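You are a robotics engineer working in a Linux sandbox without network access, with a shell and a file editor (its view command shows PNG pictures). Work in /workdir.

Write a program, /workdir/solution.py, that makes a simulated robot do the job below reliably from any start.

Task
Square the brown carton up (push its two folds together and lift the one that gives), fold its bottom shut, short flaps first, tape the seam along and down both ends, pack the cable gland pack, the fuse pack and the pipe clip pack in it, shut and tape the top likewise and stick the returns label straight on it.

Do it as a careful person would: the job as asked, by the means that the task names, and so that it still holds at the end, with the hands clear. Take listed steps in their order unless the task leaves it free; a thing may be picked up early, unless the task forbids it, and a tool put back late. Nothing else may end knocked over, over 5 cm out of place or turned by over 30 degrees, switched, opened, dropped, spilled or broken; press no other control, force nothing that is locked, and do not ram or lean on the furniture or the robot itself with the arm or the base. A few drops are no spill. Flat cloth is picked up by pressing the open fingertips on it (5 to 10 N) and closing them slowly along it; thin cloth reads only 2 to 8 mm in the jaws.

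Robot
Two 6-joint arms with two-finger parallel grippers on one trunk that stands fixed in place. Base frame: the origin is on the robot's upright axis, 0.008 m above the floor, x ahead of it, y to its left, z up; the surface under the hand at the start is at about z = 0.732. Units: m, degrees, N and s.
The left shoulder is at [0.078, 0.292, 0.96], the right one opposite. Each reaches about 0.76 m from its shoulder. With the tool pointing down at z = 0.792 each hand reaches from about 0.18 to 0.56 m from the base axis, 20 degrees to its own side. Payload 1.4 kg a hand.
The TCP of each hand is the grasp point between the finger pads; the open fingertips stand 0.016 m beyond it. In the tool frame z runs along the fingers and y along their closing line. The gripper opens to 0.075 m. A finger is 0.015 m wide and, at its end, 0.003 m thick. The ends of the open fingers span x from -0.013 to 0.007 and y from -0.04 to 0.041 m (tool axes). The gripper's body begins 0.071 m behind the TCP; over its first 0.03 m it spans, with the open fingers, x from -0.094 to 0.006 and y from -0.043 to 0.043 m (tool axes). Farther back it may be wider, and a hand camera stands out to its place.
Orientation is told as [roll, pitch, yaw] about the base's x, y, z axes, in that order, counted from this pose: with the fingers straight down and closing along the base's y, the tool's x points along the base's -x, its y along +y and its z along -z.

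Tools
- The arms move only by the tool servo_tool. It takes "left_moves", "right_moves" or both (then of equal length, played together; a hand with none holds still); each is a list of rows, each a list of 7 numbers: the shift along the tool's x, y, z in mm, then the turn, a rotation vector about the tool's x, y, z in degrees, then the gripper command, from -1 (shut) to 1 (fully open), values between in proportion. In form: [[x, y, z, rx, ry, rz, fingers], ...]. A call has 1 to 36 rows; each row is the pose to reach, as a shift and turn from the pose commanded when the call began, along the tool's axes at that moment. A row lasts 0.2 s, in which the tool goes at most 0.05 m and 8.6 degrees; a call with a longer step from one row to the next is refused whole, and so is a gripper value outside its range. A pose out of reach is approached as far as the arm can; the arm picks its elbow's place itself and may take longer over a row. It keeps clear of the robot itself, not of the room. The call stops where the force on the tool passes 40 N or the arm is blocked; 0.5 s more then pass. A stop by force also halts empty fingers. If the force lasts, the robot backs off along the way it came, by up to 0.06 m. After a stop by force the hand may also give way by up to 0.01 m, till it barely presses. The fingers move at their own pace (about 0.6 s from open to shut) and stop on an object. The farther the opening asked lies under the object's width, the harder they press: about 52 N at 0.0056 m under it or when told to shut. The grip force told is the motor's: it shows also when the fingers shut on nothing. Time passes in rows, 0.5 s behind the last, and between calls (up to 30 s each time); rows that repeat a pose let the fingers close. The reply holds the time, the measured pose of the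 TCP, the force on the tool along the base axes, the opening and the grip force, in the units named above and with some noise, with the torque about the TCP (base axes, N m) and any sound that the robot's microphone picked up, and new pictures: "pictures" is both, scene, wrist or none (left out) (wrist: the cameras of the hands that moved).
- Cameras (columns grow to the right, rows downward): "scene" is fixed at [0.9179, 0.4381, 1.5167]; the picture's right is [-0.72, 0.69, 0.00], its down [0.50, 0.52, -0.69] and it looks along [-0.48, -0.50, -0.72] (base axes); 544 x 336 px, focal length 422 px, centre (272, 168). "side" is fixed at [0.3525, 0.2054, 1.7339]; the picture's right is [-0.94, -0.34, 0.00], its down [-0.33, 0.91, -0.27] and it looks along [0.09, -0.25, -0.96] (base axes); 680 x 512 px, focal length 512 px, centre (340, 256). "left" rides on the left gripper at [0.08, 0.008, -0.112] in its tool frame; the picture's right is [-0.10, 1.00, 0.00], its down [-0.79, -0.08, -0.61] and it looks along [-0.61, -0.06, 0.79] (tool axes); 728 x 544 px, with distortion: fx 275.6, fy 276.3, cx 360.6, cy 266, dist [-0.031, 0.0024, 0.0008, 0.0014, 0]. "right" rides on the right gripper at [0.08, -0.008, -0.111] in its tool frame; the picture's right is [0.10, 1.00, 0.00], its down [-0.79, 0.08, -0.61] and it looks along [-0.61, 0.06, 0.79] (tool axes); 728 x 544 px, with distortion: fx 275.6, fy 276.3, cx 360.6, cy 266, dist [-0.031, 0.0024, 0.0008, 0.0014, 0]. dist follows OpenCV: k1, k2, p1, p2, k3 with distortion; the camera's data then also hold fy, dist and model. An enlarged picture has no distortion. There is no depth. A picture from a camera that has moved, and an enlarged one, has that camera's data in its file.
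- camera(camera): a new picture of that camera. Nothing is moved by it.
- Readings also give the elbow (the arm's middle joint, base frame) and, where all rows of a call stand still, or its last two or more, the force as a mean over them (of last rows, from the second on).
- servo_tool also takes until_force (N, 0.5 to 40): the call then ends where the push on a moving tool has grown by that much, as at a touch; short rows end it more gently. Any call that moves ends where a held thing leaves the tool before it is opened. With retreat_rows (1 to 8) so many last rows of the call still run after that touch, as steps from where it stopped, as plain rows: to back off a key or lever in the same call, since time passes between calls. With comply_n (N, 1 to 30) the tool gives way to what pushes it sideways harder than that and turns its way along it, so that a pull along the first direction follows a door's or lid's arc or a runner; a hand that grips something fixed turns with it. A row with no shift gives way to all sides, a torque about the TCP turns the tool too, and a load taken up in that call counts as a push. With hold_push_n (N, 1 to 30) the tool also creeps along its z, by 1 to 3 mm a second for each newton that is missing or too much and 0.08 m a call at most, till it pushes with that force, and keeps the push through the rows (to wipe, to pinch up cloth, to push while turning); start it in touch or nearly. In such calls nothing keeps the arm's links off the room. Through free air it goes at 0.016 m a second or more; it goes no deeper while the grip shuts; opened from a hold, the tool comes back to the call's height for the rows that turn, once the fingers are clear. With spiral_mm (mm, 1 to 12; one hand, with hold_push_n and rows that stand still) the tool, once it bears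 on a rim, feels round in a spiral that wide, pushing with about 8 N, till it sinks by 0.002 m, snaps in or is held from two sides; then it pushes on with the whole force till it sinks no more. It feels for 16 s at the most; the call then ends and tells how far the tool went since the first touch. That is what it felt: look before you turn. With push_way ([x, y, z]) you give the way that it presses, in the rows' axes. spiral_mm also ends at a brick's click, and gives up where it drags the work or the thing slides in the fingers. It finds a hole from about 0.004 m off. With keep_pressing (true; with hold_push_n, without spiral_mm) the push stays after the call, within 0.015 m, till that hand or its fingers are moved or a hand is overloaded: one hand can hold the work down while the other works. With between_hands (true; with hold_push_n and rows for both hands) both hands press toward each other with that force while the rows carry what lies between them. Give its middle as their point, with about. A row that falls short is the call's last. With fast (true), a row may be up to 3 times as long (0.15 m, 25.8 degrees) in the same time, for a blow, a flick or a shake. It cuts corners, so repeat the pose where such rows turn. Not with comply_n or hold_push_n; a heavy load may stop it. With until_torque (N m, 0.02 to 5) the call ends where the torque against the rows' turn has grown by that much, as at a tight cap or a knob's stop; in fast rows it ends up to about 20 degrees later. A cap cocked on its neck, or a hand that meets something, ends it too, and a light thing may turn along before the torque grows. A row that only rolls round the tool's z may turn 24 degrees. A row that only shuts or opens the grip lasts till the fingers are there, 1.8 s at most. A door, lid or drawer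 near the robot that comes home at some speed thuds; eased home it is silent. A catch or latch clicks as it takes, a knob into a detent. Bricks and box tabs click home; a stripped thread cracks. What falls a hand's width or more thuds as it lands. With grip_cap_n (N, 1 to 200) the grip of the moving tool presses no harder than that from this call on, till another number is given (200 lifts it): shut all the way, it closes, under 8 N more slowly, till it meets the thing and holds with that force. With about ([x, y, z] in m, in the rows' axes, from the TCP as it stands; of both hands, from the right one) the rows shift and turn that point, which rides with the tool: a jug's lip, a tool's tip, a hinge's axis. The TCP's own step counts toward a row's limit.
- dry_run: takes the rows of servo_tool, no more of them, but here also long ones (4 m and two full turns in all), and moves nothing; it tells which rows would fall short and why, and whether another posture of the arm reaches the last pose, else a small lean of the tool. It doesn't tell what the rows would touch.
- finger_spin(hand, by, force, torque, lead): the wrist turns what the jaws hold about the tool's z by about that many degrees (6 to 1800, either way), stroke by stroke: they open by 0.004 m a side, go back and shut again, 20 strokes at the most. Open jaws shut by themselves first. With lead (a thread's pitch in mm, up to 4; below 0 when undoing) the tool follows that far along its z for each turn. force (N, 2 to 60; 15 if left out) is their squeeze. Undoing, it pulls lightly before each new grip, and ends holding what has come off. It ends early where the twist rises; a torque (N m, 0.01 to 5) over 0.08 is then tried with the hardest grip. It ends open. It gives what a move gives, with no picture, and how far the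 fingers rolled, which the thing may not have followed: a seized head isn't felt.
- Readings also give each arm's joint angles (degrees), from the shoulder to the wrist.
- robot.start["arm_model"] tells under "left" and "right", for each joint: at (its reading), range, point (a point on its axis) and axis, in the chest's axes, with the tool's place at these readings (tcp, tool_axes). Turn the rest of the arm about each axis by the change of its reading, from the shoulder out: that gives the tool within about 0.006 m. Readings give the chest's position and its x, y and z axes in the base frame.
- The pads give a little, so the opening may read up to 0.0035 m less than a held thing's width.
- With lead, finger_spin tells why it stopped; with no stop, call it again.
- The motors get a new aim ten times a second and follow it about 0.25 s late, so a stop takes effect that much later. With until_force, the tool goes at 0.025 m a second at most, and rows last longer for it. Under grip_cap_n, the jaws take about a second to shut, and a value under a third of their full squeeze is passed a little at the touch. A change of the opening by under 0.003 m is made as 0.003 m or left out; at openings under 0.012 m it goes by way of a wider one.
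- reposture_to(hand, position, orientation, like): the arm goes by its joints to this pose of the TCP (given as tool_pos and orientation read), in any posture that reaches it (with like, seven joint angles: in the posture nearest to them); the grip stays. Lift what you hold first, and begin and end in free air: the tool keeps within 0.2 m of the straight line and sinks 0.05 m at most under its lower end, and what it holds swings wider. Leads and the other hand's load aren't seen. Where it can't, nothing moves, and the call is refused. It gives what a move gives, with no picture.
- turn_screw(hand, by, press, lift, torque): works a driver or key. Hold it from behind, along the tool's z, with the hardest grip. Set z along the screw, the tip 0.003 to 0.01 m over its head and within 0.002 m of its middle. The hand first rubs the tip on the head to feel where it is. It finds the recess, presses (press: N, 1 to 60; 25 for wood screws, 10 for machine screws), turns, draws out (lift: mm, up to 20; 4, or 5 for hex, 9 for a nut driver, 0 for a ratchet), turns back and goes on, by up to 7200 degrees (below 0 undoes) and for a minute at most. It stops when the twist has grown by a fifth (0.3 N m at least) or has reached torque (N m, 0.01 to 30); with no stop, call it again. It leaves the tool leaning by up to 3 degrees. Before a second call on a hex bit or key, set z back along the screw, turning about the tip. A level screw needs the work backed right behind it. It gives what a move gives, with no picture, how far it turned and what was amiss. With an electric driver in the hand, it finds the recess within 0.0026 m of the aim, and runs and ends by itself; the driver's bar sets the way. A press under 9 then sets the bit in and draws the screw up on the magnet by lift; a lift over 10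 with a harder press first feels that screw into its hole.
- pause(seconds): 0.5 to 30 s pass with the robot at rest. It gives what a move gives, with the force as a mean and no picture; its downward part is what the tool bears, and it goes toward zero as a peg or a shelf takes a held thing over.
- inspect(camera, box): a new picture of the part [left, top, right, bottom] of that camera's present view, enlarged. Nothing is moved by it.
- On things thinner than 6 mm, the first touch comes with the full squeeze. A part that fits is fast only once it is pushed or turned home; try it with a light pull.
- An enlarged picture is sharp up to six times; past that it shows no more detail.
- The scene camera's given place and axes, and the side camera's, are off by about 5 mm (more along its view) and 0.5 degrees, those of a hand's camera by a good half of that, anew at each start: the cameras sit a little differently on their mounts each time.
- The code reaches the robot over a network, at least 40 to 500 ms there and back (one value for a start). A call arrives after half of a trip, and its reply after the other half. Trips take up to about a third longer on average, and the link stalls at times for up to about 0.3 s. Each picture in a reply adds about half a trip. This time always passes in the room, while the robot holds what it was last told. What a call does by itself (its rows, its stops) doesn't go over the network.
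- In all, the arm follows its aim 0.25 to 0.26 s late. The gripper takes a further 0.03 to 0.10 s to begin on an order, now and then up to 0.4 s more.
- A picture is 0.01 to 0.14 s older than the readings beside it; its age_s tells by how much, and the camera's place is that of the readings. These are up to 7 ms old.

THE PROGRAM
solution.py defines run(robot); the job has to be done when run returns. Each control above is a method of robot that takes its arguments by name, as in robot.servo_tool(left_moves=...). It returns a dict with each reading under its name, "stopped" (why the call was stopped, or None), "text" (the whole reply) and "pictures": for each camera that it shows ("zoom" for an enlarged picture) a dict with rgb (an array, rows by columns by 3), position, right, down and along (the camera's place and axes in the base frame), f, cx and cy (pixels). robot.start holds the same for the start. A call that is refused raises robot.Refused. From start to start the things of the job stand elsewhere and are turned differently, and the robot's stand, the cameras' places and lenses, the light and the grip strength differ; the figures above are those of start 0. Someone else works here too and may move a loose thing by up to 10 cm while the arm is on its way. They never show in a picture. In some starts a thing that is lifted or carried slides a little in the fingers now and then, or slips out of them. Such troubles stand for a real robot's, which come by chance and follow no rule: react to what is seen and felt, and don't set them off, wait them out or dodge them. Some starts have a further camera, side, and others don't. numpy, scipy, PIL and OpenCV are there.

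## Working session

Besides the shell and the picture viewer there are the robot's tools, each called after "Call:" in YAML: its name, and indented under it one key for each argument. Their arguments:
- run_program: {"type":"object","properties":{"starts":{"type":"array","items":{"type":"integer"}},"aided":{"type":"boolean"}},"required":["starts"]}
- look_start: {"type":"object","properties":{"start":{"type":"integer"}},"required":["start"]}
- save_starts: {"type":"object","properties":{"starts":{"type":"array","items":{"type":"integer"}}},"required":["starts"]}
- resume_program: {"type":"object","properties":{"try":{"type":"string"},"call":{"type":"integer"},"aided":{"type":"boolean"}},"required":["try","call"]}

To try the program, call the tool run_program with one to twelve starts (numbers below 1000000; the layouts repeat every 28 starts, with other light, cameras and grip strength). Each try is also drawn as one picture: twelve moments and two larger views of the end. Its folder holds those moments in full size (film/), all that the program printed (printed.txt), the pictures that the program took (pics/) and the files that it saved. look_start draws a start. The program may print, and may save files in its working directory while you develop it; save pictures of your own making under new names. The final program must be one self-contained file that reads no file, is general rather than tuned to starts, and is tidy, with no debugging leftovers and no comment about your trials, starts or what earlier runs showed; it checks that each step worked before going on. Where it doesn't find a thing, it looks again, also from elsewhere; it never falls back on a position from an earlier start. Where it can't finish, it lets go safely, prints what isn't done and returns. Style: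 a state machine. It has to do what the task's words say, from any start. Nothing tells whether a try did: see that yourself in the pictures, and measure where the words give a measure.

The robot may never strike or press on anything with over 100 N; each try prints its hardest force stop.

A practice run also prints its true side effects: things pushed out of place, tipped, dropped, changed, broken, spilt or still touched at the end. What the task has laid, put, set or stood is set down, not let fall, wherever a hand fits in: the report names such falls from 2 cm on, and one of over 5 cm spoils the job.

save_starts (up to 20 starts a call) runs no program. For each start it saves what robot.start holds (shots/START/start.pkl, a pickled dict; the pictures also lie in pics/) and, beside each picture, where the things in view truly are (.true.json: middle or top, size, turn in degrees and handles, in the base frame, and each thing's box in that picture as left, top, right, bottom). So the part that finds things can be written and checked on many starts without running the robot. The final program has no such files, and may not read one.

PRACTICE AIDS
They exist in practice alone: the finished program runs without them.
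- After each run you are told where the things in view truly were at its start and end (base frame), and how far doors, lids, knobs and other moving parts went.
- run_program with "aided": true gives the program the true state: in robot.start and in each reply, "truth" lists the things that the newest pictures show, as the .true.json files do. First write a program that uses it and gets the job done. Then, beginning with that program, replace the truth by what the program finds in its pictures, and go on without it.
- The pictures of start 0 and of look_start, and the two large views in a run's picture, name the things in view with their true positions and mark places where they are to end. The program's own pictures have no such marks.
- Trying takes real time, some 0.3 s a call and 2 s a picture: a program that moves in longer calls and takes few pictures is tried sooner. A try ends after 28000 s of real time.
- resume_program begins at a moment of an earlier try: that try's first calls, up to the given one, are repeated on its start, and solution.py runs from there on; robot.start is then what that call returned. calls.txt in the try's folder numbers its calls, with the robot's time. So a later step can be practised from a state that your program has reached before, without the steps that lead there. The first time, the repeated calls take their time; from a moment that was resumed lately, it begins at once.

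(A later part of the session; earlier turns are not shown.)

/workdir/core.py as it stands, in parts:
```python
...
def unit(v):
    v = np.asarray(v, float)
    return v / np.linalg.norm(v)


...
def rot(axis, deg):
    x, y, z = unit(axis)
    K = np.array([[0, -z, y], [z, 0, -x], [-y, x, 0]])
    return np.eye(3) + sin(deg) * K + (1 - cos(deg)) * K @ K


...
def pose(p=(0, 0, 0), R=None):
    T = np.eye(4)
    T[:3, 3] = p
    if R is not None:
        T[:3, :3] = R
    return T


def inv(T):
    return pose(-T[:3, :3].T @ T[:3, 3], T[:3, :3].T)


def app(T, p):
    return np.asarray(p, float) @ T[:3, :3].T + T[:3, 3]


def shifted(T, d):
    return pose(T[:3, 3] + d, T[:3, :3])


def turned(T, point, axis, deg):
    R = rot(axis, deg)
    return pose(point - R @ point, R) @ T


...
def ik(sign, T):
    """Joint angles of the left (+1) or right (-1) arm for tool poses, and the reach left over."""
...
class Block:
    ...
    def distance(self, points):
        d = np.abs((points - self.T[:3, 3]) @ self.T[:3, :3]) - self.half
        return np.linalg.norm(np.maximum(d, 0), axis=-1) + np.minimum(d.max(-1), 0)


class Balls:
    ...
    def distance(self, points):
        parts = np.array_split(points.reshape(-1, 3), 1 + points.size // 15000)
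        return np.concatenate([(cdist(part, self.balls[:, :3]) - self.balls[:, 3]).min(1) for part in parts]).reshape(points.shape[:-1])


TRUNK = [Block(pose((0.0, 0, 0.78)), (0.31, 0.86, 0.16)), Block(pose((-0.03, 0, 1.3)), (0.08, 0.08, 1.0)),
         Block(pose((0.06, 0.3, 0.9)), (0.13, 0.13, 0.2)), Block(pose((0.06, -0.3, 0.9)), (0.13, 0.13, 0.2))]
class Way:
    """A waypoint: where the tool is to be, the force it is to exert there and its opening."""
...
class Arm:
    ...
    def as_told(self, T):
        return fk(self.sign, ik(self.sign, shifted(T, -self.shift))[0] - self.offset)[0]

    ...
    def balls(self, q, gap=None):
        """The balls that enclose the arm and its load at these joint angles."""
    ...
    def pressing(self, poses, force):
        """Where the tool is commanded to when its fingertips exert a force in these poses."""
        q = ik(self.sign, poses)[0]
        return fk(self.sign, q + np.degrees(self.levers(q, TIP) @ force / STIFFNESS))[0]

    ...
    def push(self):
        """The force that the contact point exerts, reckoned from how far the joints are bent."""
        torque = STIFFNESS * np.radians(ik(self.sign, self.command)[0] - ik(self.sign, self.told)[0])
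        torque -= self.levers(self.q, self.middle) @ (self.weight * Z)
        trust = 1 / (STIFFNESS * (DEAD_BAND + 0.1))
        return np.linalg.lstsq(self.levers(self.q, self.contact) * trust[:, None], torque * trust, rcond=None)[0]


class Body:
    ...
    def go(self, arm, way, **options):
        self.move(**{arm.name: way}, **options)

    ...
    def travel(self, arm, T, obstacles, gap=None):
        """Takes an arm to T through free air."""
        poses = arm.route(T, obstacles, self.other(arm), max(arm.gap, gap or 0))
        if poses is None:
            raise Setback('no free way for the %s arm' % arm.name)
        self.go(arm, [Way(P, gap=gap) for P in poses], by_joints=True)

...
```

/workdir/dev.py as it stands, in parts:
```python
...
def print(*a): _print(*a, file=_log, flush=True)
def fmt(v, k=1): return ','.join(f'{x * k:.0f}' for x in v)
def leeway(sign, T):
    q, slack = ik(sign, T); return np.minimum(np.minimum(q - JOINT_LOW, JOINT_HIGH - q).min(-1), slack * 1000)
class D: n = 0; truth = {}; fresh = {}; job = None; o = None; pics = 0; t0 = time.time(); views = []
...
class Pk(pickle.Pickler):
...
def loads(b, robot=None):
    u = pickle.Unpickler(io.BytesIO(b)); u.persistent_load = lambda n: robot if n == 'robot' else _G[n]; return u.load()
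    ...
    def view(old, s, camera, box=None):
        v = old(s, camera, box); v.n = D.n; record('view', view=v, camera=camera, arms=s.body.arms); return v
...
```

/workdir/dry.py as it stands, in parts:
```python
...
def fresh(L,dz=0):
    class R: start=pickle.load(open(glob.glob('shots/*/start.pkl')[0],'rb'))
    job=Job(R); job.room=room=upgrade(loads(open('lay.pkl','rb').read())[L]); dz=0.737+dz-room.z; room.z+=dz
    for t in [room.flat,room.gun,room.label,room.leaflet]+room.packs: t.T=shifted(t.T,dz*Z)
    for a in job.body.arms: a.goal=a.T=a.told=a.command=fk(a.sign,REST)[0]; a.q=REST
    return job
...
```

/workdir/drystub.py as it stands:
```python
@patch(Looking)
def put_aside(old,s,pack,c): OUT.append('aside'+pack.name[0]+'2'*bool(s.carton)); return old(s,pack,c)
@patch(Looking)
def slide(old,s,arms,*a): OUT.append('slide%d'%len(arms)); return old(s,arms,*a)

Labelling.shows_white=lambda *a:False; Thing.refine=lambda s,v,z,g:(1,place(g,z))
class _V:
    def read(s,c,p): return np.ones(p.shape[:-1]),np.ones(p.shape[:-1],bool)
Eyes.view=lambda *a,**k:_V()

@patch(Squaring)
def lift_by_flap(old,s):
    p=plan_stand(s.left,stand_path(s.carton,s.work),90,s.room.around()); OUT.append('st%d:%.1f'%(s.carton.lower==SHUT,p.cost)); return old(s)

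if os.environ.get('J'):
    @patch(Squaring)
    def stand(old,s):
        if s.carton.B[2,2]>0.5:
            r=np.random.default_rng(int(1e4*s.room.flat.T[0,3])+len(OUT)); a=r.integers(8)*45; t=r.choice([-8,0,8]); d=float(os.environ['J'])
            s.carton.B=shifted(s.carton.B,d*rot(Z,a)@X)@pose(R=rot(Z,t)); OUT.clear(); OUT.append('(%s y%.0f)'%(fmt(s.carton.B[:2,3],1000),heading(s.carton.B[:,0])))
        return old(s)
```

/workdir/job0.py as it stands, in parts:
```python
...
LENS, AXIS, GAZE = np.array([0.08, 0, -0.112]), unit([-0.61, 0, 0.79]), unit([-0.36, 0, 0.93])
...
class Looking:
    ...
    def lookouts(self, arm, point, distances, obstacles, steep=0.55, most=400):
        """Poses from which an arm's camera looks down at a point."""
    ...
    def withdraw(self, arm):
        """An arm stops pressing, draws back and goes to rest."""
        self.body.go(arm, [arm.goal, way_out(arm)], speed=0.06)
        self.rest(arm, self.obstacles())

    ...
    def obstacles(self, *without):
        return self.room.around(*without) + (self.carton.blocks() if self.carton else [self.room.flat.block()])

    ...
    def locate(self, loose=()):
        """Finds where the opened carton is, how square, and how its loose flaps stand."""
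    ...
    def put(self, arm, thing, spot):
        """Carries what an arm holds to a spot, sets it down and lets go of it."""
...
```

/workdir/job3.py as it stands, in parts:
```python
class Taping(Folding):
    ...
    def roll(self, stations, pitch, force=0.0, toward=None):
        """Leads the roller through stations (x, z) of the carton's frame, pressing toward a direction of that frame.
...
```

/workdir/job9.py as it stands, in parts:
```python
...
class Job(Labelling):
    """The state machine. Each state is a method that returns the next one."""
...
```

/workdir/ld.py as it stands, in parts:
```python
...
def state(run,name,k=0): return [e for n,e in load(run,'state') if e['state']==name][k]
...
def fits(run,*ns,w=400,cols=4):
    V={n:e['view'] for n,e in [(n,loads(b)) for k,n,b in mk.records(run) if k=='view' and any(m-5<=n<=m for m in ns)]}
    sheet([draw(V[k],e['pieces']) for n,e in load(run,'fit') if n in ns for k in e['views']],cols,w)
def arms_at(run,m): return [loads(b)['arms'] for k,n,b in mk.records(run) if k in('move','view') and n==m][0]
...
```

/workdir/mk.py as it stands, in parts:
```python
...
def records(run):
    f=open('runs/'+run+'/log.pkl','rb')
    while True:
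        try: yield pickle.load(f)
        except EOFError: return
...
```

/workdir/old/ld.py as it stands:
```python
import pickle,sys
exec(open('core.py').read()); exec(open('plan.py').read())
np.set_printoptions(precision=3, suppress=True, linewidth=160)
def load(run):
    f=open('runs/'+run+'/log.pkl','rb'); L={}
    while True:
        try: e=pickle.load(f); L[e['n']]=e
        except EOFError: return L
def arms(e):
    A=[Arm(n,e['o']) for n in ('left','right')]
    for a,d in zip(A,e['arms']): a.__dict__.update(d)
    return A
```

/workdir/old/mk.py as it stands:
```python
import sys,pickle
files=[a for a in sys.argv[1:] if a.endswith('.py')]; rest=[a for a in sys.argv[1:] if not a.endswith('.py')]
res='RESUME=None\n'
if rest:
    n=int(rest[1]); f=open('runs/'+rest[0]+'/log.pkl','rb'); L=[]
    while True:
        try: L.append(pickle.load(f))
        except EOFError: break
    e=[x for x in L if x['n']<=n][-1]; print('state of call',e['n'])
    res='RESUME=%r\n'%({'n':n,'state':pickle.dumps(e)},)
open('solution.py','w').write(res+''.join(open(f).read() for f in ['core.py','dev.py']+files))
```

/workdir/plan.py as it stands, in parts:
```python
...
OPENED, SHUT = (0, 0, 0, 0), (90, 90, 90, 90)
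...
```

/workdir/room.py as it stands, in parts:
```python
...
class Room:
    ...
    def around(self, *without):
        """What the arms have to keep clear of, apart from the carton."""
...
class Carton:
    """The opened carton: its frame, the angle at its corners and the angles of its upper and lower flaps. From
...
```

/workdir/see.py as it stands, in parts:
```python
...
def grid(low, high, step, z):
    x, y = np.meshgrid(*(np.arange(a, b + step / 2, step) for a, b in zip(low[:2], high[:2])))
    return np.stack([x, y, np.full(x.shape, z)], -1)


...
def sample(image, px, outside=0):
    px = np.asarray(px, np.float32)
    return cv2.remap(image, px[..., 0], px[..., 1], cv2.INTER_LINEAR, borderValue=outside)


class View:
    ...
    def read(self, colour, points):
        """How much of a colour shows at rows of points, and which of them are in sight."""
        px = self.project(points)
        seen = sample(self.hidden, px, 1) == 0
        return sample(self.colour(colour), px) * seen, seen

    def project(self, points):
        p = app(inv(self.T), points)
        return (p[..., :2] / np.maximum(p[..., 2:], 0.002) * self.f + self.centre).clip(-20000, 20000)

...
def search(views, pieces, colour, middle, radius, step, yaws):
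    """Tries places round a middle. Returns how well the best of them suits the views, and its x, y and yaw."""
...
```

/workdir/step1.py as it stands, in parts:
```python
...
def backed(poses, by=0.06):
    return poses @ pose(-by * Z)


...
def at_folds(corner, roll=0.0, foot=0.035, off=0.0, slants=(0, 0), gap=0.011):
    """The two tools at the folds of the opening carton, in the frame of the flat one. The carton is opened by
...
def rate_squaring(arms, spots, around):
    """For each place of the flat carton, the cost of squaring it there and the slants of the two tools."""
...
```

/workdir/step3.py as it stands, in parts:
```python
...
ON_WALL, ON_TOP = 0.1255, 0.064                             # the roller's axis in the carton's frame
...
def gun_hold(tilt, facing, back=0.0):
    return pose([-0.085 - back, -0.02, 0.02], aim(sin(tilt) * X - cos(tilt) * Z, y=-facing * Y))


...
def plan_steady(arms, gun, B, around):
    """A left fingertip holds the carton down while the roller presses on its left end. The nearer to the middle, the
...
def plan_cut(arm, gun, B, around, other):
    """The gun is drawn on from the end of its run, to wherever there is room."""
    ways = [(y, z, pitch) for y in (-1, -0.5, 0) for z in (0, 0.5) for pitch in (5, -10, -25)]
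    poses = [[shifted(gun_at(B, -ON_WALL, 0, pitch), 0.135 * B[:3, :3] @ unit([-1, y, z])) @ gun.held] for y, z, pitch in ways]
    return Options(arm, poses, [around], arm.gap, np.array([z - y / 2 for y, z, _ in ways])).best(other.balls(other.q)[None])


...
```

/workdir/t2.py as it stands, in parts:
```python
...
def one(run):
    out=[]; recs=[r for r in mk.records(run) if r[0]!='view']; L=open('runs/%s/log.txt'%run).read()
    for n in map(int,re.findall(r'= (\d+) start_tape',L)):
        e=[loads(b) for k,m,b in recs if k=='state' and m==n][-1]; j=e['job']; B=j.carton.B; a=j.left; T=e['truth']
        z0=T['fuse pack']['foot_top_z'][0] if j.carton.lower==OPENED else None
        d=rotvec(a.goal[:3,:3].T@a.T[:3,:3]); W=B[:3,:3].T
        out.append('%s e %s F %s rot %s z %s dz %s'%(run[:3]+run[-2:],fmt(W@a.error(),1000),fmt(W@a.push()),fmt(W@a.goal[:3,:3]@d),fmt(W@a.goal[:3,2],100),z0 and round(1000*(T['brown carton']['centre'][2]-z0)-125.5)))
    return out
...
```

```bash
cd /workdir && cat > rl.py <<'E'
"""rl.py RUN_start from to: roller in the carton's frame"""
import sys; A=sys.argv[1:]; sys.argv=sys.argv[:1]
exec(open('ld.py').read())
def rl(run,a,b):
    run=run.replace('_','_start'); recs=[r for r in mk.records(run) if r[0]!='view']; L=open('runs/%s/log.txt'%run).read(); o=[]
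    for k,n,bb in recs:
        if k=='move' and a<=n<=b:
            c=[m for m in re.finditer(r'~ (\d+) carton (0\.\d+|1\.0) \d+ share \S+ (\S+) y(\S+)',L) if int(m[1])<n][-1]
            B=pose(np.array(eval(c[3]))/1000,rot(Z,float(c[4]))); r=loads(bb)['arms'][1]; l=re.search(r'\n  %d .*'%n,L)[0]
            o.append('%d %s F%s%s'%(n%100,fmt(app(inv(B)@r.T,r.contact),1000),fmt(B[:3,:3].T@r.push()),' RIP'*l.endswith('rip')))
    print(run,' | '.join(o))
while A: rl(A[0],int(A[1]),int(A[2])); A=A[3:]
E
python3 -W ignore rl.py 110_73 957 980 110_68 1074 1097 110_74 662 668 110_73 262 285 110_68 499 507
```

```text
110_start73 57 -133,1,43 F-1,-1,1 | 58 -133,1,43 F-1,-1,1 | 59 -133,1,43 F-1,-1,1 | 60 -119,-7,40 F6,3,-1 RIP | 61 -119,-1,18 F5,1,-1 | 62 -119,-1,17 F6,1,-0 | 63 -126,3,16 F0,0,1 | 64 -126,2,20 F-0,-1,1 | 65 -119,-4,20 F4,-0,1 | 66 -127,2,17 F1,1,0 | 67 -127,2,21 F1,1,0 | 68 -119,-3,20 F5,0,1 | 69 -128,3,16 F1,1,-0 | 70 -126,3,23 F-1,-1,0 | 71 -117,-7,21 F6,-1,1 | 72 -128,3,15 F1,1,0 | 73 -127,1,20 F0,1,1 | 74 -118,-6,22 F6,-0,2 | 75 -127,6,21 F-0,0,1 | 76 -125,0,20 F-1,-1,1 | 77 -117,-4,18 F7,-1,1 | 78 -119,-1,-3 F4,1,-0 RIP | 79 -129,5,0 F-1,-1,1 | 80 -152,2,-2 F-1,-1,1
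110_start68 74 -131,-2,41 F-1,-0,1 | 75 -131,-2,41 F-1,-1,1 | 76 -131,-2,41 F-1,-1,1 | 77 -120,-7,38 F6,3,-2 RIP | 78 -120,2,19 F5,1,-1 | 79 -120,1,17 F6,0,-1 | 80 -125,-0,13 F1,1,-0 | 81 -125,1,23 F0,-0,-1 | 82 -119,-3,20 F5,1,-0 | 83 -126,3,17 F1,1,-1 | 84 -127,1,19 F1,1,-0 | 85 -120,-2,21 F4,-1,1 | 86 -126,4,21 F-0,-1,0 | 87 -124,-1,19 F-1,-1,1 | 88 -118,-6,22 F6,1,1 | 89 -129,5,19 F1,2,-1 | 90 -128,2,23 F1,1,-0 | 91 -119,-4,23 F6,0,-0 | 92 -128,4,18 F1,1,-1 | 93 -125,1,19 F-1,-2,0 | 94 -118,-5,18 F7,0,-0 | 95 -120,-4,-3 F5,2,-2 RIP | 96 -131,7,1 F-0,-0,0 | 97 -150,1,-3 F-1,-1,0
110_start74 62 -132,1,43 F-0,-1,0 | 63 -132,1,43 F-0,-1,0 | 64 -132,1,43 F-0,-1,0 | 65 -119,-6,40 F5,2,-2 RIP | 66 -119,-1,18 F5,1,-2 RIP | 67 -120,-0,-0 F5,1,-1 RIP | 68 -129,5,2 F-1,-1,1
110_start73 62 140,-2,-2 F-0,-0,1 | 63 135,1,-0 F0,0,0 | 64 120,-1,1 F-4,1,-2 | 65 119,-1,3 F-5,1,-2 | 66 128,3,3 F0,1,-1 | 67 125,0,-2 F0,0,-1 | 68 118,-1,-3 F-5,-1,1 | 69 128,1,1 F0,1,-1 | 70 125,2,1 F-0,-1,1 | 71 117,-0,2 F-5,-1,0 | 72 127,-1,0 F0,1,-1 | 73 123,-0,-2 F0,-0,-0 | 74 114,-2,1 F-6,0,-0 | 75 125,1,-1 F0,0,-0 | 76 124,2,-1 F-0,-1,2 | 77 115,-0,1 F-6,-1,1 | 78 124,-0,0 F0,0,-0 | 79 124,1,-1 F0,1,-2 | 80 111,-3,0 F-7,0,-1 | 81 112,1,18 F-4,-2,2 | 82 110,-0,24 F-5,-1,1 RIP | 83 110,-0,38 F-4,-1,1 | 84 109,-0,38 F-5,-1,1 RIP | 85 111,-1,40 F-2,-1,1
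110_start68 99 -132,1,47 F-0,0,0 | 0 -132,1,47 F-0,0,0 | 1 -132,1,47 F-0,0,0 | 2 -116,-7,38 F5,2,-1 RIP | 3 -116,-1,21 F5,1,-2 RIP | 4 -117,-1,-1 F5,1,-2 RIP | 5 -126,1,-6 F-0,-1,-0 | 6 -124,-17,-13 F-5,-0,7 | 7 -120,-17,-8 F-5,-0,6
```

```bash
cd /workdir && cat > ends.py <<'E'
"""ends.py RUN_start from to ...: best rectified views of left end, top, right end"""
import sys; A=sys.argv[1:]; sys.argv=sys.argv[:1]
exec(open('ld.py').read())
def ends(run,a,b):
    run=run.replace('_','_start'); L=open('runs/%s/log.txt'%run).read()
    c=[m for m in re.finditer(r'~ (\d+) carton (0\.\d+|1\.0) \d+ share \S+ (\S+) y(\S+)',L) if int(m[1])<=b][-1]
    B=pose(np.array(eval(c[3]))/1000,rot(Z,float(c[4]))); V=[loads(bb)['view'] for k,n,bb in mk.records(run) if k=='view' and a<=n<=b]; ims=[]
    for F,w in ((pose((-.114,0,0),rot(Y,-90)),.06),(pose((0,0,.0545)),.12),(pose((.114,0,0),rot(Y,90)),.06)):
        F=B@F; P=app(F,grid((-w,-.06),(w,.06),.001,0))
        def q(v): d=v.T[:3,3]-F[:3,3]; return (unit(d)@F[:3,2])*v.read('light',P)[1].mean()**3*min(v.f[0],900)/np.linalg.norm(d)
        v=max(V,key=q); ims.append(sample(v.rgb,v.project(P)).clip(0,255).astype('u1')[...,::-1]*(q(v)>0))
    return np.hstack(ims)
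R=[ends(A[i],int(A[i+1]),int(A[i+2])) for i in range(0,len(A),3)]; R+=[R[0]*0]*(len(R)%2)
cv2.imwrite('v/m.png',np.vstack([np.hstack(R[i:i+2]) for i in range(0,len(R),2)]))
E
python3 -W ignore ends.py 110_73 982 1132 110_68 1099 1220 110_74 671 758 110_73 567 588 110_68 545 600 110_73 330 360 110_73 440 470 110_27 455 510
```

```text
(no output)
```

View /workdir/v/m.png

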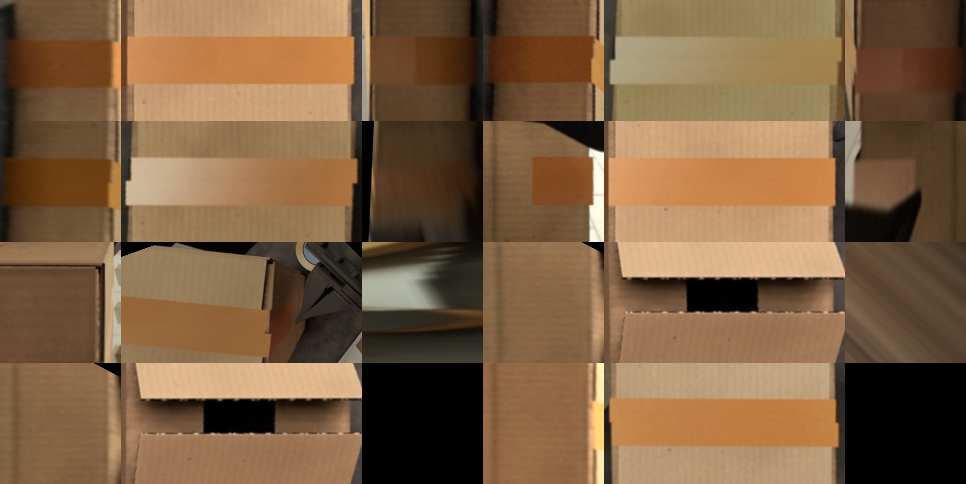

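```bash
cd /workdir && cat > x1.py <<'E'
def exp(self):
    body,(left,right),gun,B=self.body,self.body.arms,self.room.gun,self.locate()
    def r(x,z,p,f=0,t=None):
        h=self.roll([(x,z)],p,f,t); print('?',D.n,fmt(app(inv(B)@right.T,right.contact),1000),f,repr(body.heard))
    for x in np.arange(0.056,0.021,-0.003): r(x,ON_TOP,-18,5,-Z)
    r(0.02,ON_TOP+.008,-18); r(-0.022,ON_TOP+.008,-18); r(-0.022,ON_TOP,-18,5,-Z); r(-0.022,ON_TOP,-18,6,-Z)
    for k in range(8): r(-0.022,ON_TOP+.018,-18); r(-0.022,ON_TOP+.008,-18)
    r(-0.08,ON_TOP+.008,-18); r(-0.08,ON_TOP,-18,5.5,-Z); r(-0.1,ON_TOP,-18,5.5,-Z)
    self.roll([(-0.108, ON_TOP)], -18, 1.5, -Z); self.roll([(-0.114, 0.07)], -12); self.roll([(-0.126, 0.069)], -4); self.roll([(-0.133, 0.06), (-0.133, 0.036)], 5)
    steady, force = plan_steady(body.arms, gun, B, self.room.around())
    body.travel(left, backed(steady, 0.03), self.obstacles(), 0)
    body.go(left, [steady, Way(steady, -force / 2 * Z), Way(steady, -force * Z)], speed=0.04)
    r(-ON_WALL,0.033,5,5,X); r(-0.15,0.033,5)
    body.go(right, plan_cut(right, gun, B, self.obstacles(), left).poses[-1], speed=0.04)
    self.withdraw(left); self.put(right,gun,self.park)
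    for arm in body.arms:
        o=self.lookouts(arm,app(B,(-arm.sign*.114,0,.03)),(.2,.26,.33),self.obstacles(),0.3); g=o.poses[:,0,:3,:3]@GAZE
        body.travel(arm,o.poses[(o.cost-8*g@unit(arm.sign*B[:3,0]-0.8*Z)).argmin(),0],self.obstacles(),0); self.eyes.view(arm.name)
Job.exp=exp
E
python3 mk.py 110_start74 finish_tape as=exp x1.py
```

```text
resume 110_start74 291
```

Call:
resume_program:
  try: "110_start74"
  call: 291
  aided: true

```text
start 74: the program ran to its end; ended at 485 s after 64 calls; force stops 0; side effects: none; picture: runs/111_start74/film.png
truly, at the start (base frame, m): brown carton middle [0.478, -0.11, 0.751], turned -102.0 degrees; cable gland pack middle [0.405, 0.27, 0.769], turned -130.0 degrees; brown carton inside top [0.434, -0.101, 0.827], turned -102.0 degrees; fuse pack middle [0.537, 0.034, 0.759], turned 172.0 degrees; pipe clip pack middle [0.553, 0.306, 0.768], turned -66.0 degrees; returns label middle [0.634, 0.128, 0.824], turned -102.0 degrees; brown carton left bottom flap middle [0.402, -0.059, 0.757], turned to 0.0 degrees (shut 90.0, open 0.0); brown carton front bottom flap middle [0.391, -0.093, 0.751], turned to 0.0 degrees (shut 90.0, open 0.0); brown carton back bottom flap middle [0.361, -0.24, 0.76], turned to 0.0 degrees (shut 90.0, open 0.0); brown carton left wall middle [0.485, -0.076, 0.757], turned to 2.0 degrees (shut 90.0, open 0.0); brown carton back wall middle [0.448, -0.257, 0.76], turned to 178.0 degrees (shut 90.0, open 0.0); label feeder middle [0.659, 0.123, 0.786], turned -102.0 degrees; brown carton left top flap middle [0.568, -0.093, 0.757], turned to 0.0 degrees (shut 90.0, open 0.0); brown carton front top flap middle [0.565, -0.128, 0.751], turned to 0.0 degrees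 (shut 90.0, open 0.0); brown carton back top flap middle [0.535, -0.275, 0.76], turned to 0.0 degrees (shut 90.0, open 0.0)
truly, at the end (base frame, m): brown carton middle [0.375, -0.138, 0.875], turned -41.0 degrees; cable gland pack middle [0.405, 0.27, 0.769], turned -130.0 degrees; brown carton inside top [0.426, -0.08, 0.92], turned -41.0 degrees; fuse pack middle [0.52, 0.478, 0.759], turned -163.0 degrees; pipe clip pack middle [0.553, 0.306, 0.768], turned -66.0 degrees; returns label middle [0.634, 0.128, 0.824], turned -102.0 degrees; brown carton right wall middle [0.512, -0.156, 0.875], turned to 87.4 degrees (shut 90.0, open 0.0); brown carton right bottom flap middle [0.484, -0.13, 0.922], turned to 90.0 degrees (shut 90.0, open 0.0); brown carton left bottom flap middle [0.372, -0.035, 0.922], turned to 90.0 degrees (shut 90.0, open 0.0); brown carton left wall middle [0.344, -0.009, 0.875], turned to 87.4 degrees (shut 90.0, open 0.0); brown carton front bottom flap middle [0.4, -0.109, 0.926], turned to 90.3 degrees (shut 90.0, open 0.0); brown carton right top flap middle [0.512, -0.157, 0.79], turned to -0.0 degrees (shut 90.0, open 0.0); brown carton back bottom flap middle [0.456, -0.056, 0.926], turned to 90.3 degrees (shut 90.0, open 0.0); brown carton back wall middle [0.481, -0.027, 0.875], turned to 92.6 degrees (shut 90.0, open 0.0); brown carton front top flap middle [0.376, -0.137, 0.787], turned to 1.7 degrees (shut 90.0, open 0.0); brown carton left top flap middle [0.345, -0.009, 0.79], turned to 1.3 degrees (shut 90.0, open 0.0)
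truly, parts that move: brown carton left bottom flap turns from 90 (shut) to 0 (open) degrees: 0 at the start, 0 to 112.7 on the way, 90 at the end; brown carton front bottom flap turns from 90 (shut) to 0 (open) degrees: 0 at the start, -0.8 to 90.3 on the way, 90.3 at the end; brown carton back bottom flap turns from 90 (shut) to 0 (open) degrees: 0 at the start, -8.7 to 90.3 on the way, 90.3 at the end; brown carton left wall turns from 90 (shut) to 0 (open) degrees: 2 at the start, 2 to 135 on the way, 87.4 at the end; brown carton back wall turns from 90 (shut) to 0 (open) degrees: 178 at the start, 45 to 178 on the way, 92.6 at the end; brown carton left top flap turns from 90 (shut) to 0 (open) degrees: 0 at the start, 0 to 1.4 on the way, 1.3 at the end; brown carton front top flap turns from 90 (shut) to 0 (open) degrees: 0 at the start, -7.1 to 1.7 on the way, 1.7 at the end; brown carton back top flap turns from 90 (shut) to 0 (open) degrees: 0 at the start, -0.6 to 8.2 on the way, -0.6 at the end
```

```bash
cd /workdir && grep -E "^[?!]" runs/111_start74/log.txt | cut -c3-100 | tr -d "'" | tr '\n' '|'; python3 -W ignore ends.py 111_74 340 360; python3 -c "
import cv2; i=cv2.imread('/workdir/v/m.png'); cv2.imwrite('/workdir/v/m.png',cv2.resize(i[:,:483],None,fx=1.6,fy=1.6))"
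```

```text
295 53,-1,61 5 rip|296 53,-1,61 5 |297 52,-1,61 5 |298 48,-1,61 5 |299 47,-1,60 5 |300 44,-1,60 5 |301 36,1,61 5 rip|302 34,1,61 5 |303 32,-0,60 5 |304 28,-1,60 5 |305 27,-1,60 5 |306 25,-0,61 5 |307 19,3,72 0 |308 -24,-0,73 0 |OUND 309 [snap, rip]|309 -25,-1,61 5 snap, rip|310 -24,-0,60 6 |311 -20,-0,82 0 |312 -21,1,76 0 |313 -21,0,80 0 |314 -21,-1,73 0 |315 -24,1,81 0 |316 -22,-0,73 0 |317 -22,-1,82 0 |318 -22,1,74 0 |319 -22,1,79 0 |320 -22,1,74 0 |321 -22,-1,80 0 |322 -22,2,75 0 |323 -24,-0,80 0 |324 -23,1,72 0 |325 -21,-2,80 0 |326 -22,-0,75 0 |327 -80,-1,69 0 |OUND 328 [snap, rip]|328 -84,2,61 5.5 snap, rip|329 -94,-2,61 5.5 rip|337 -117,-8,37 5 rip|338 -154,2,30 0 |OUND 339 [snap]|
```

View /workdir/v/m.png

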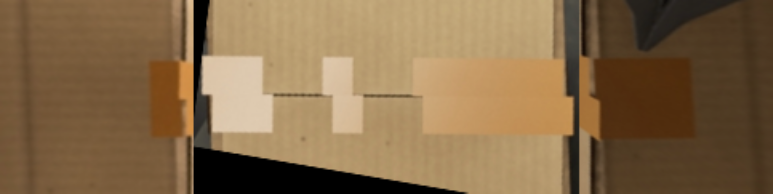

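```bash
cd /workdir
cat > t1.py <<'E'
import sys; sys.argv=sys.argv[:1]
exec(open('dry.py').read())
job=fresh(27); l,r=job.body.arms; gun=job.room.gun
def one(P):
  o=[]
  for yaw in (-52,-46,-40,-34,-28):
    s=''
    for h in (.1255,.0525):
      B=pose((*P,job.room.z+h),rot(Z,yaw))
      try: s+='%2d/'%plan_steady((l,r),gun,B,job.room.around()[:1])[1]
      except Setback: s+=' -/'
    for st,h,low in (('fold_short_flaps',.1255,OPENED),('take_pack',.0525,SHUT)):
      j=fresh(22); j.room.leaflet.T=shifted(j.room.leaflet.T,.3*X); j.room.label.T=shifted(j.room.label.T,.1*X); j.work=pose((*P,j.room.z),rot(Z,yaw)); j.carton=Carton(shifted(j.work,h*Z),lower=low); j.room.gun.T=j.park=pose((.42,-.48,j.room.z),rot(Z,50))
      for k,p in enumerate(j.room.packs): p.T=pose((.5,.25+.1*k,j.room.z))
      t=go(j,st,('turn_over','return_gun')); s+=('ok' if ' ok ' in t else t.split()[0][:9])+'r'*('reach(' in t)+','
    o.append(s.ljust(26))
  return '%s %s'%(P,' '.join(o))
import multiprocessing as mp
with mp.Pool() as p: print('\n'.join(p.map(one,[(.435,-.09),(.47,-.09),(.505,-.06),(.505,-.12),(.505,-.18),(.53,-.06),(.53,-.12)])))
E
time python3 -W ignore t1.py
```

```text
(0.435, -0.09) 13/17/ok,ok,               17/17/ok,ok,               17/17/ok,ok,               17/17/ok,ok,               17/17/ok,ok,              
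(0.47, -0.09) 11/13/ok,ok,               17/17/ok,ok,               17/17/ok,ok,               17/17/ok,ok,               17/17/ok,ok,              
(0.505, -0.06)  -/11/finish_ta,ok,        13/17/ok,ok,               17/17/ok,ok,               17/17/fold_shor,ok,        17/17/ok,ok,              
(0.505, -0.12)  -/13/finish_ta,ok,        17/17/ok,ok,               17/17/ok,ok,               17/17/ok,take_pack,        17/17/ok,take_pack,       
(0.505, -0.18) 17/17/ok,take_pack,        17/17/ok,take_pack,        17/17/ok,take_pack,        17/17/ok,take_pack,        17/17/ok,take_pack,       
(0.53, -0.06)  -/ -/finish_ta,finish_ta,  -/17/finish_ta,ok,        17/17/ok,ok,               17/17/fold_shor,ok,        17/17/fold_shor,ok,       
(0.53, -0.12)  -/11/finish_ta,take_pack, 17/17/ok,take_pack,        17/17/ok,take_pack,        17/17/fold_shor,take_pack, 17/17/fold_shor,take_pack,
real	1m19.158s
user	2m30.623s
sys	0m0.973s
```

```bash
cd /workdir && W=170 ./rg 110_66 160 181 "travel|settle" c | sed 's/[a-z][bt]f=[-0-9]* //g'; W=130 ./rg 110_71 103 107; python3 -W ignore - <<'E'
exec(open('ld.py').read())
for n in (105,107):
  r=arms_at('110_start71',n)[1]; 
  for T in (r.told,r.command):
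    b=r.balls(ik(-1,T)[0]); d=np.array([o.distance(b[:,:3])-b[:,3] for o in TRUNK]); i,j=np.unravel_index(d.argmin(),d.shape); print(n,i,j,d.min().round(3),b[j].round(3))
print(r.shift,r.offset,state('110_start71','square')['job'].room.z)
fits('110_start66',181,w=330)
E
```

```text
~ 163 carton 0.8467741935483871 4 share 0.85 522,-120,820 y-91.2 c92 0,0,0,0 # wall 92 @526,-122,818 y-91 t0
= 163 stand 281s wall 92 @526,-122,818 y-91 t0
~ 170 carton 0.8462603878116344 4 share 0.85 522,-120,820 y-91.0 c92 0,0,0,0 # wall 92 @526,-122,818 y-91 t0
 171 lift_by_flap l 423,-131,895 e -1,-1,-4 F 2,-2,-0 g 18 # wall 92 @527,-122,818 y-91 t0 
 172 grip l 425,-133,905 e 1,-3,5 F 1,-1,-1 g 3 # wall 90 @526,-122,820 y-92 t2 
 173 lift_by_flap l 550,-35,984 e -1,-2,0 F 0,-0,-0 g 3 # wall 89 @477,-87,888 y-46 t93 
 174 lift_by_flap l 548,-36,969 e -0,1,4 F 1,-1,-1 g 3 # wall 89 @479,-82,868 y-45 t91 
 175 lift_by_flap l 548,-36,968 e -0,1,4 F 1,-1,-1 g 12 # wall 89 @479,-84,867 y-45 t90 
 176 grip l 548,-35,968 e 0,1,4 F 1,-1,-1 g 50 # wall 89 @479,-84,867 y-45 t90 
 177 lift_by_flap l 511,1,1008 e -2,-3,-1 F -1,2,2 g 50 # wall 89 @479,-84,867 y-45 t90 
~ 181 carton 0.7598097502972652 4 share 0.76 476,-81,867 y-44.9 c89 0,0,0,0 # wall 89 @479,-84,867 y-45 t90
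~ 181 carton 0.7598097502972652 4 share 0.76 476,-81,867 y-44.9 c89 0,0,0,0 # wall 89 @479,-84,867 y-45 t90
~ 181 carton 0.0 4 share 0.22 522,-120,820 y-91.0 c89 0,0,0,0 # wall 89 @479,-84,867 y-45 t90
= 181 stand 308s wall 89 @479,-84,867 y-45 t90
= 181 turn_gun 308s wall 89 @479,-84,867 y-45 t90
!SETBACK 181 the right arm has no room [turn_gun:2070, fetch:1720, plan_park:1453, plan_carry:1149, rate_holds:1301, __init__:516]
~ 104 carton True 4 share 0.96 345,-164, -114 380,-95,751, -114.0
!SHORT 105 right row 5 row 5: the arm would meet the robots body; short by 0.003 m and 0.0 degrees
!SETBACK 107 an arm has met something [square:1882, squeeze:1870, move:389, play:2466, play:432]Traceback (most recent call last):
  File "<stdin>", line 3, in <module>
  File "<string>", line 27, in arms_at
IndexError: list index out of range
```

View /workdir/v/m.png

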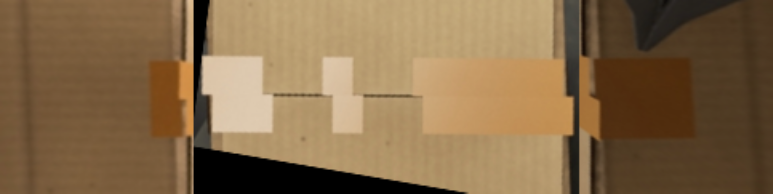

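```bash
cd /workdir && python3 -W ignore - <<'E'
exec(open('ld.py').read())
j=state('110_start71','square')['job']; r=j.right; F=j.room.flat.T; sl=rate_squaring(j.body.arms,F[None],j.room.around(*j.room.packs)); print(sl,r.shift,r.offset,j.room.z)
for st,f in (((2,0,.035,.009),0),((2,),8),((2,),21)):
    T=F@at_folds(*st,slants=sl[1][0])[1]; C=r.as_told(r.pressing(T,-f*F[:3,0]-3*Z))
    for P in (T,C):
      b=r.balls(ik(-1,P)[0]); d=np.array([o.distance(b[:,:3])-b[:,3] for o in TRUNK]); i,k=np.unravel_index(d.argmin(),d.shape); print(f,i,k,d.min().round(3),b[k].round(3))
j=state('110_start66','turn_gun')['job']; arm=j.right; G=j.room.gun.T; print(G[:3,3],arm.shift)
for x in (0.03,.045,.06):
    print(x,[(t,[(int(arm.leeway(G@T)),int(1000*np.min(b[:,2]-b[:,3]-j.room.z))) for r in (-24,-16,-8) for H in [gun_hold(t,-1,x)] for T in [turned(H,H[:3,3],X,r)] for b in [arm.balls(ik(-1,G@T)[0],.05)]]) for t in (40,50,60)])
E
W=130 ./rg 110_57 281 284; W=130 ./rg 110_57 188 194;  W=130 ./rg 110_73 1034 1046 settle;  W=130 ./rg 110_73 1090 1100 settle; cat step5.py job5.py
```

```text
(array([2.375]), array([[10,  0]])) [ 0.004  0.004 -0.004] [-0.64   0.181 -0.053  1.443 -0.107 -1.914] 0.7498639400852765
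0 0 37 0.004 [ 0.162 -0.371  0.88   0.017]
0 0 37 0.003 [ 0.162 -0.374  0.879  0.017]
8 0 37 0.005 [ 0.166 -0.363  0.88   0.017]
8 0 37 0.011 [ 0.167 -0.352  0.885  0.017]
21 0 37 0.005 [ 0.166 -0.363  0.88   0.017]
21 0 37 0.024 [ 0.169 -0.333  0.899  0.017]
[ 0.694 -0.707  0.741] [ 0.008 -0.002  0.001]
0.03 [(40, [(1, -4), (-18, -1), (-40, 0)]), (50, [(19, -3), (1, 0), (-17, 3)]), (60, [(31, -10), (16, -10), (0, -11)])]
0.045 [(40, [(11, -4), (-9, -1), (-31, 0)]), (50, [(28, -3), (10, 0), (-9, 3)]), (60, [(40, -10), (25, -10), (9, -11)])]
0.06 [(40, [(21, -4), (0, -1), (-22, 0)]), (50, [(37, -3), (19, 0), (0, 2)]), (60, [(47, -10), (33, -10), (16, -11)])]
 281 squeeze l 471,-34,757 e 1,-1,2 F 0,-1,-1 g 0 | r 330,-411,756 e -0,0,-1 F 0,1,-1 g 11 
 282 squeeze l 468,-31,748 e -3,2,-7 F 0,-0,-3 g 0 | r 330,-412,752 e -0,-1,-5 F -0,0,-2 g 11 
!STOP 283 stopped in row 2 left hand: the force on the tool passed its limit at 40 N the readings are from after the stop; the com
!SETBACK 283 an arm has met something [square:1882, squeeze:1870, move:389, play:2466, play:432]
 284 come_away l 463,-42,751 e 0,-0,0 F -0,0,-0 g 0 | r 330,-399,753 e 0,-0,0 F -0,0,-0 g 11 
 188 fetch r 644,-197,762 e 2,-0,4 F 0,-0,-1 g 74 
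 189 settle r 641,-197,758 e -0,-1,1 F -1,-0,-1 g 74 
 190 grip r 641,-197,759 e -1,-1,1 F -0,-0,-1 g 53 
 191 fetch r 639,-198,775 e -3,-1,-4 F -0,0,1 g 53 
~ 192 hold -4,0,-4, 0,0,0, 638,-198,770 638,-197,771, 1
!STOP 193 stopped in row 4 right hand: the held thing left the tool; the commanded pose is now the measured one
!SETBACK 194 an arm has met something [arrange:1847, put_aside:1782, carry:1778, put:1744, travel:449, go:439, move:389, play:2466
~ 1036 returns label True 4 share 0.94 623,267, -113 614,271,813, -113.0
 1037 take_label l 552,301,816 e 1,1,5 F -1,0,2 g 20 
 1039 take_label l 582,292,813 e -1,4,1 F 3,-1,-1 g 20 
 1043 grip l 577,293,804 e -7,5,-7 F 9,-5,-3 g 0 
 1044 take_label l 559,294,952 e 4,-4,1 F -3,1,3 g 0 
!SETBACK 1045 the label has stayed on its feeder [take_label:2277]
 1046 come_away l 560,294,952 e 4,-5,1 F -3,1,3 g 0 | r 306,-303,1021 e -1,-3,-1 F -0,1,0 g 0 
~ 1090 returns label True 4 share 0.94 623,267, -113 614,271,813, -112.0
 1091 take_label l 553,302,815 e 1,2,4 F 0,0,2 g 20 
 1093 take_label l 583,289,810 e -1,2,-1 F 1,-1,0 g 20 
 1096 grip l 587,284,820 e 4,-3,8 F 2,-1,-2 g 0 
 1097 take_label l 557,295,955 e 1,-3,4 F -3,2,3 g 0 
= 1098 lay_label 1646s wall 90 bbf=90 btf=90 ftf=90 lbf=90 ltf=90 rtf=90 @446,-78,790 y-44 t90
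 1099 travel l 469,-46,956 e -1,-2,-6 F -1,2,3 g 0 


# ---------------------------------------------------------------- the label

LABEL_PLACE = pose((0, 0.034, 0.0525 - LABEL_HEIGHT), rot(Z, -90))


def plan_label(arm, room, carton):
    """How the tool pinches the label's free end."""
    ways = [(tilt, side, slant) for tilt in (25, 30, 35, 40) for side in (1, -1) for slant in range(-60, 61, 10)]
    holds = np.array([at([0, -0.044, LABEL_HEIGHT], aim(cos(tilt) * Y - sin(tilt) * Z, x=side * X) @ rot(Y, slant), TIP + 0.003 * X)
                      for tilt, side, slant in ways])
    plan = Options(arm, label_way(room, carton) @ holds, [room.around(room.label) + carton.blocks()] * 9, [0.02, 0.02] + [0] * 7,
                   np.array([((tilt - 30) / 15) ** 2 + (slant / 40) ** 2 for tilt, _, slant in ways])).best()
    return inv(room.label.T) @ plan.poses[1]


def plan_press(arm, carton, around, other):
    """A fingertip above and on each third of the label."""
    R, off = leaning(-Z, 50)
    points = [(0, y, LABEL_HEIGHT + up) for y in (0.038, 0.005, -0.038) for up in (0.025, 0)]
    poses = at(app(carton.B @ LABEL_PLACE, points), R)
    best = Options(arm, poses[:, :4], [around] * 4, 0, off).best(other.balls(other.q)[None])
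    return at(app(carton.B @ LABEL_PLACE, points), best.poses[0, :3, :3]).reshape(3, 2, 4, 4)


def label_way(room, carton):
    """The label's free end is lifted off the feeder, and laid down along an arc, since the rest of it droops."""
    taking = [room.label.T @ pose(d) for d in ((0, -0.035, 0), (0, 0, 0), (0, -0.03, 0.14))]
    laying = [carton.B @ LABEL_PLACE @ pose((0, 0.1 * (1 - cos(angle)), 0.1 * sin(angle) + up))
              for angle, up in ((45, 0.05), (45, 0), (35, 0), (25, 0), (15, 0), (7, 0))]
    return np.array(taking + laying)


class Labelling(Packing):
    """Sticking the label on the shut top."""

    def take_label(self):
        body, arm, room, label = self.body, self.left, self.room, self.room.label
        if label.held is not None:
            return self.lay_label
        self.rest(self.right, self.obstacles())
        if self.shows_white(self.locate() @ LABEL_PLACE):
            return self.press_label
        held = plan_label(arm, room, self.carton)
        body.travel(arm, label_way(room, self.carton)[0] @ held, self.obstacles(), 0.02)
        if not self.sight(label):
            return self.take_label
        poses = label_way(room, self.carton) @ held
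        for T in poses[:2]:
            body.go(arm, T, speed=0.04)
            body.settle(arm)
        body.grip(arm, 0, 20)
        body.go(arm, poses[2], speed=0.04)
        arm.carry(balls=[(*(d * poses[2, 2, :3] + 0.016 * Z), 0.035) for d in (-0.03, -0.07)])
        body.clear(arm)
        if self.shows_white(label.T, [self.eyes.view(arm.name)]):
            arm.carry()
            raise Setback('the label has stayed on its feeder')
        label.held = held
        return self.lay_label

    def shows_white(self, T, views=None):
        """Whether the label is seen to lie in this pose."""
        points = app(T, grid((-0.03, -0.02), (0.03, 0.05), 0.005, LABEL_HEIGHT))
        white, seen = np.sum([view.read('white', points) for view in views or self.glances(points[6, 6], 0.15)], (0, 2, 3))
        return white > 0.3 * seen

    def lay_label(self):
        body, arm, room = self.body, self.left, self.room
        body.travel(arm, label_way(room, self.carton)[3] @ room.label.held, self.obstacles())
        if self.moved():
            return self.lay_label
        poses = label_way(room, self.carton) @ room.label.held
        body.go(arm, poses[3], speed=0.06)
        body.settle(arm)
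        body.go(arm, list(poses[4:]), speed=0.04)
        return self.press_label

    def press_label(self):
        """The right fingertip presses each third of the label on, and holds it while the left hand comes off the glue."""
        body, (left, right), label = self.body, self.body.arms, self.room.label
        spots = plan_press(right, self.carton, self.room.around(), left)
        body.travel(right, spots[0, 0], self.obstacles(), 0)
        for k, (above, on) in enumerate(spots):
            body.go(right, [above, on, Way(on, -7 * Z)], speed=0.04, rest=3)
            if k == 1 and label.held is not None:
                body.go(right, Way(on, -13 * Z))
                label.held = None
                left.carry()
                body.grip(left, 0.012)
                body.go(left, shifted(left.goal, -0.05 * self.carton.B[:3, 0]), speed=0.025)
                self.withdraw(left)
            body.go(right, [on, above], speed=0.06)
        self.withdraw(right)
        return self.check_label

    def check_label(self):
        T = self.locate() @ LABEL_PLACE
        self.look_at(self.right, self.carton.B[:3, 3], (0.33, 0.38), 0.9)
        share, seen = self.room.label.refine(self.glances(self.carton.B[:3, 3], 0.2), T[2, 3], [*T[:2, 3], heading(T[:, 0])])
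        self.rest(self.right, self.obstacles())
        if share < 0.4:
            raise Setback('the label is not to be seen on the carton')
        if apart(seen, T)[1] < 6:
            self.done.add('stick the label on straight')
```

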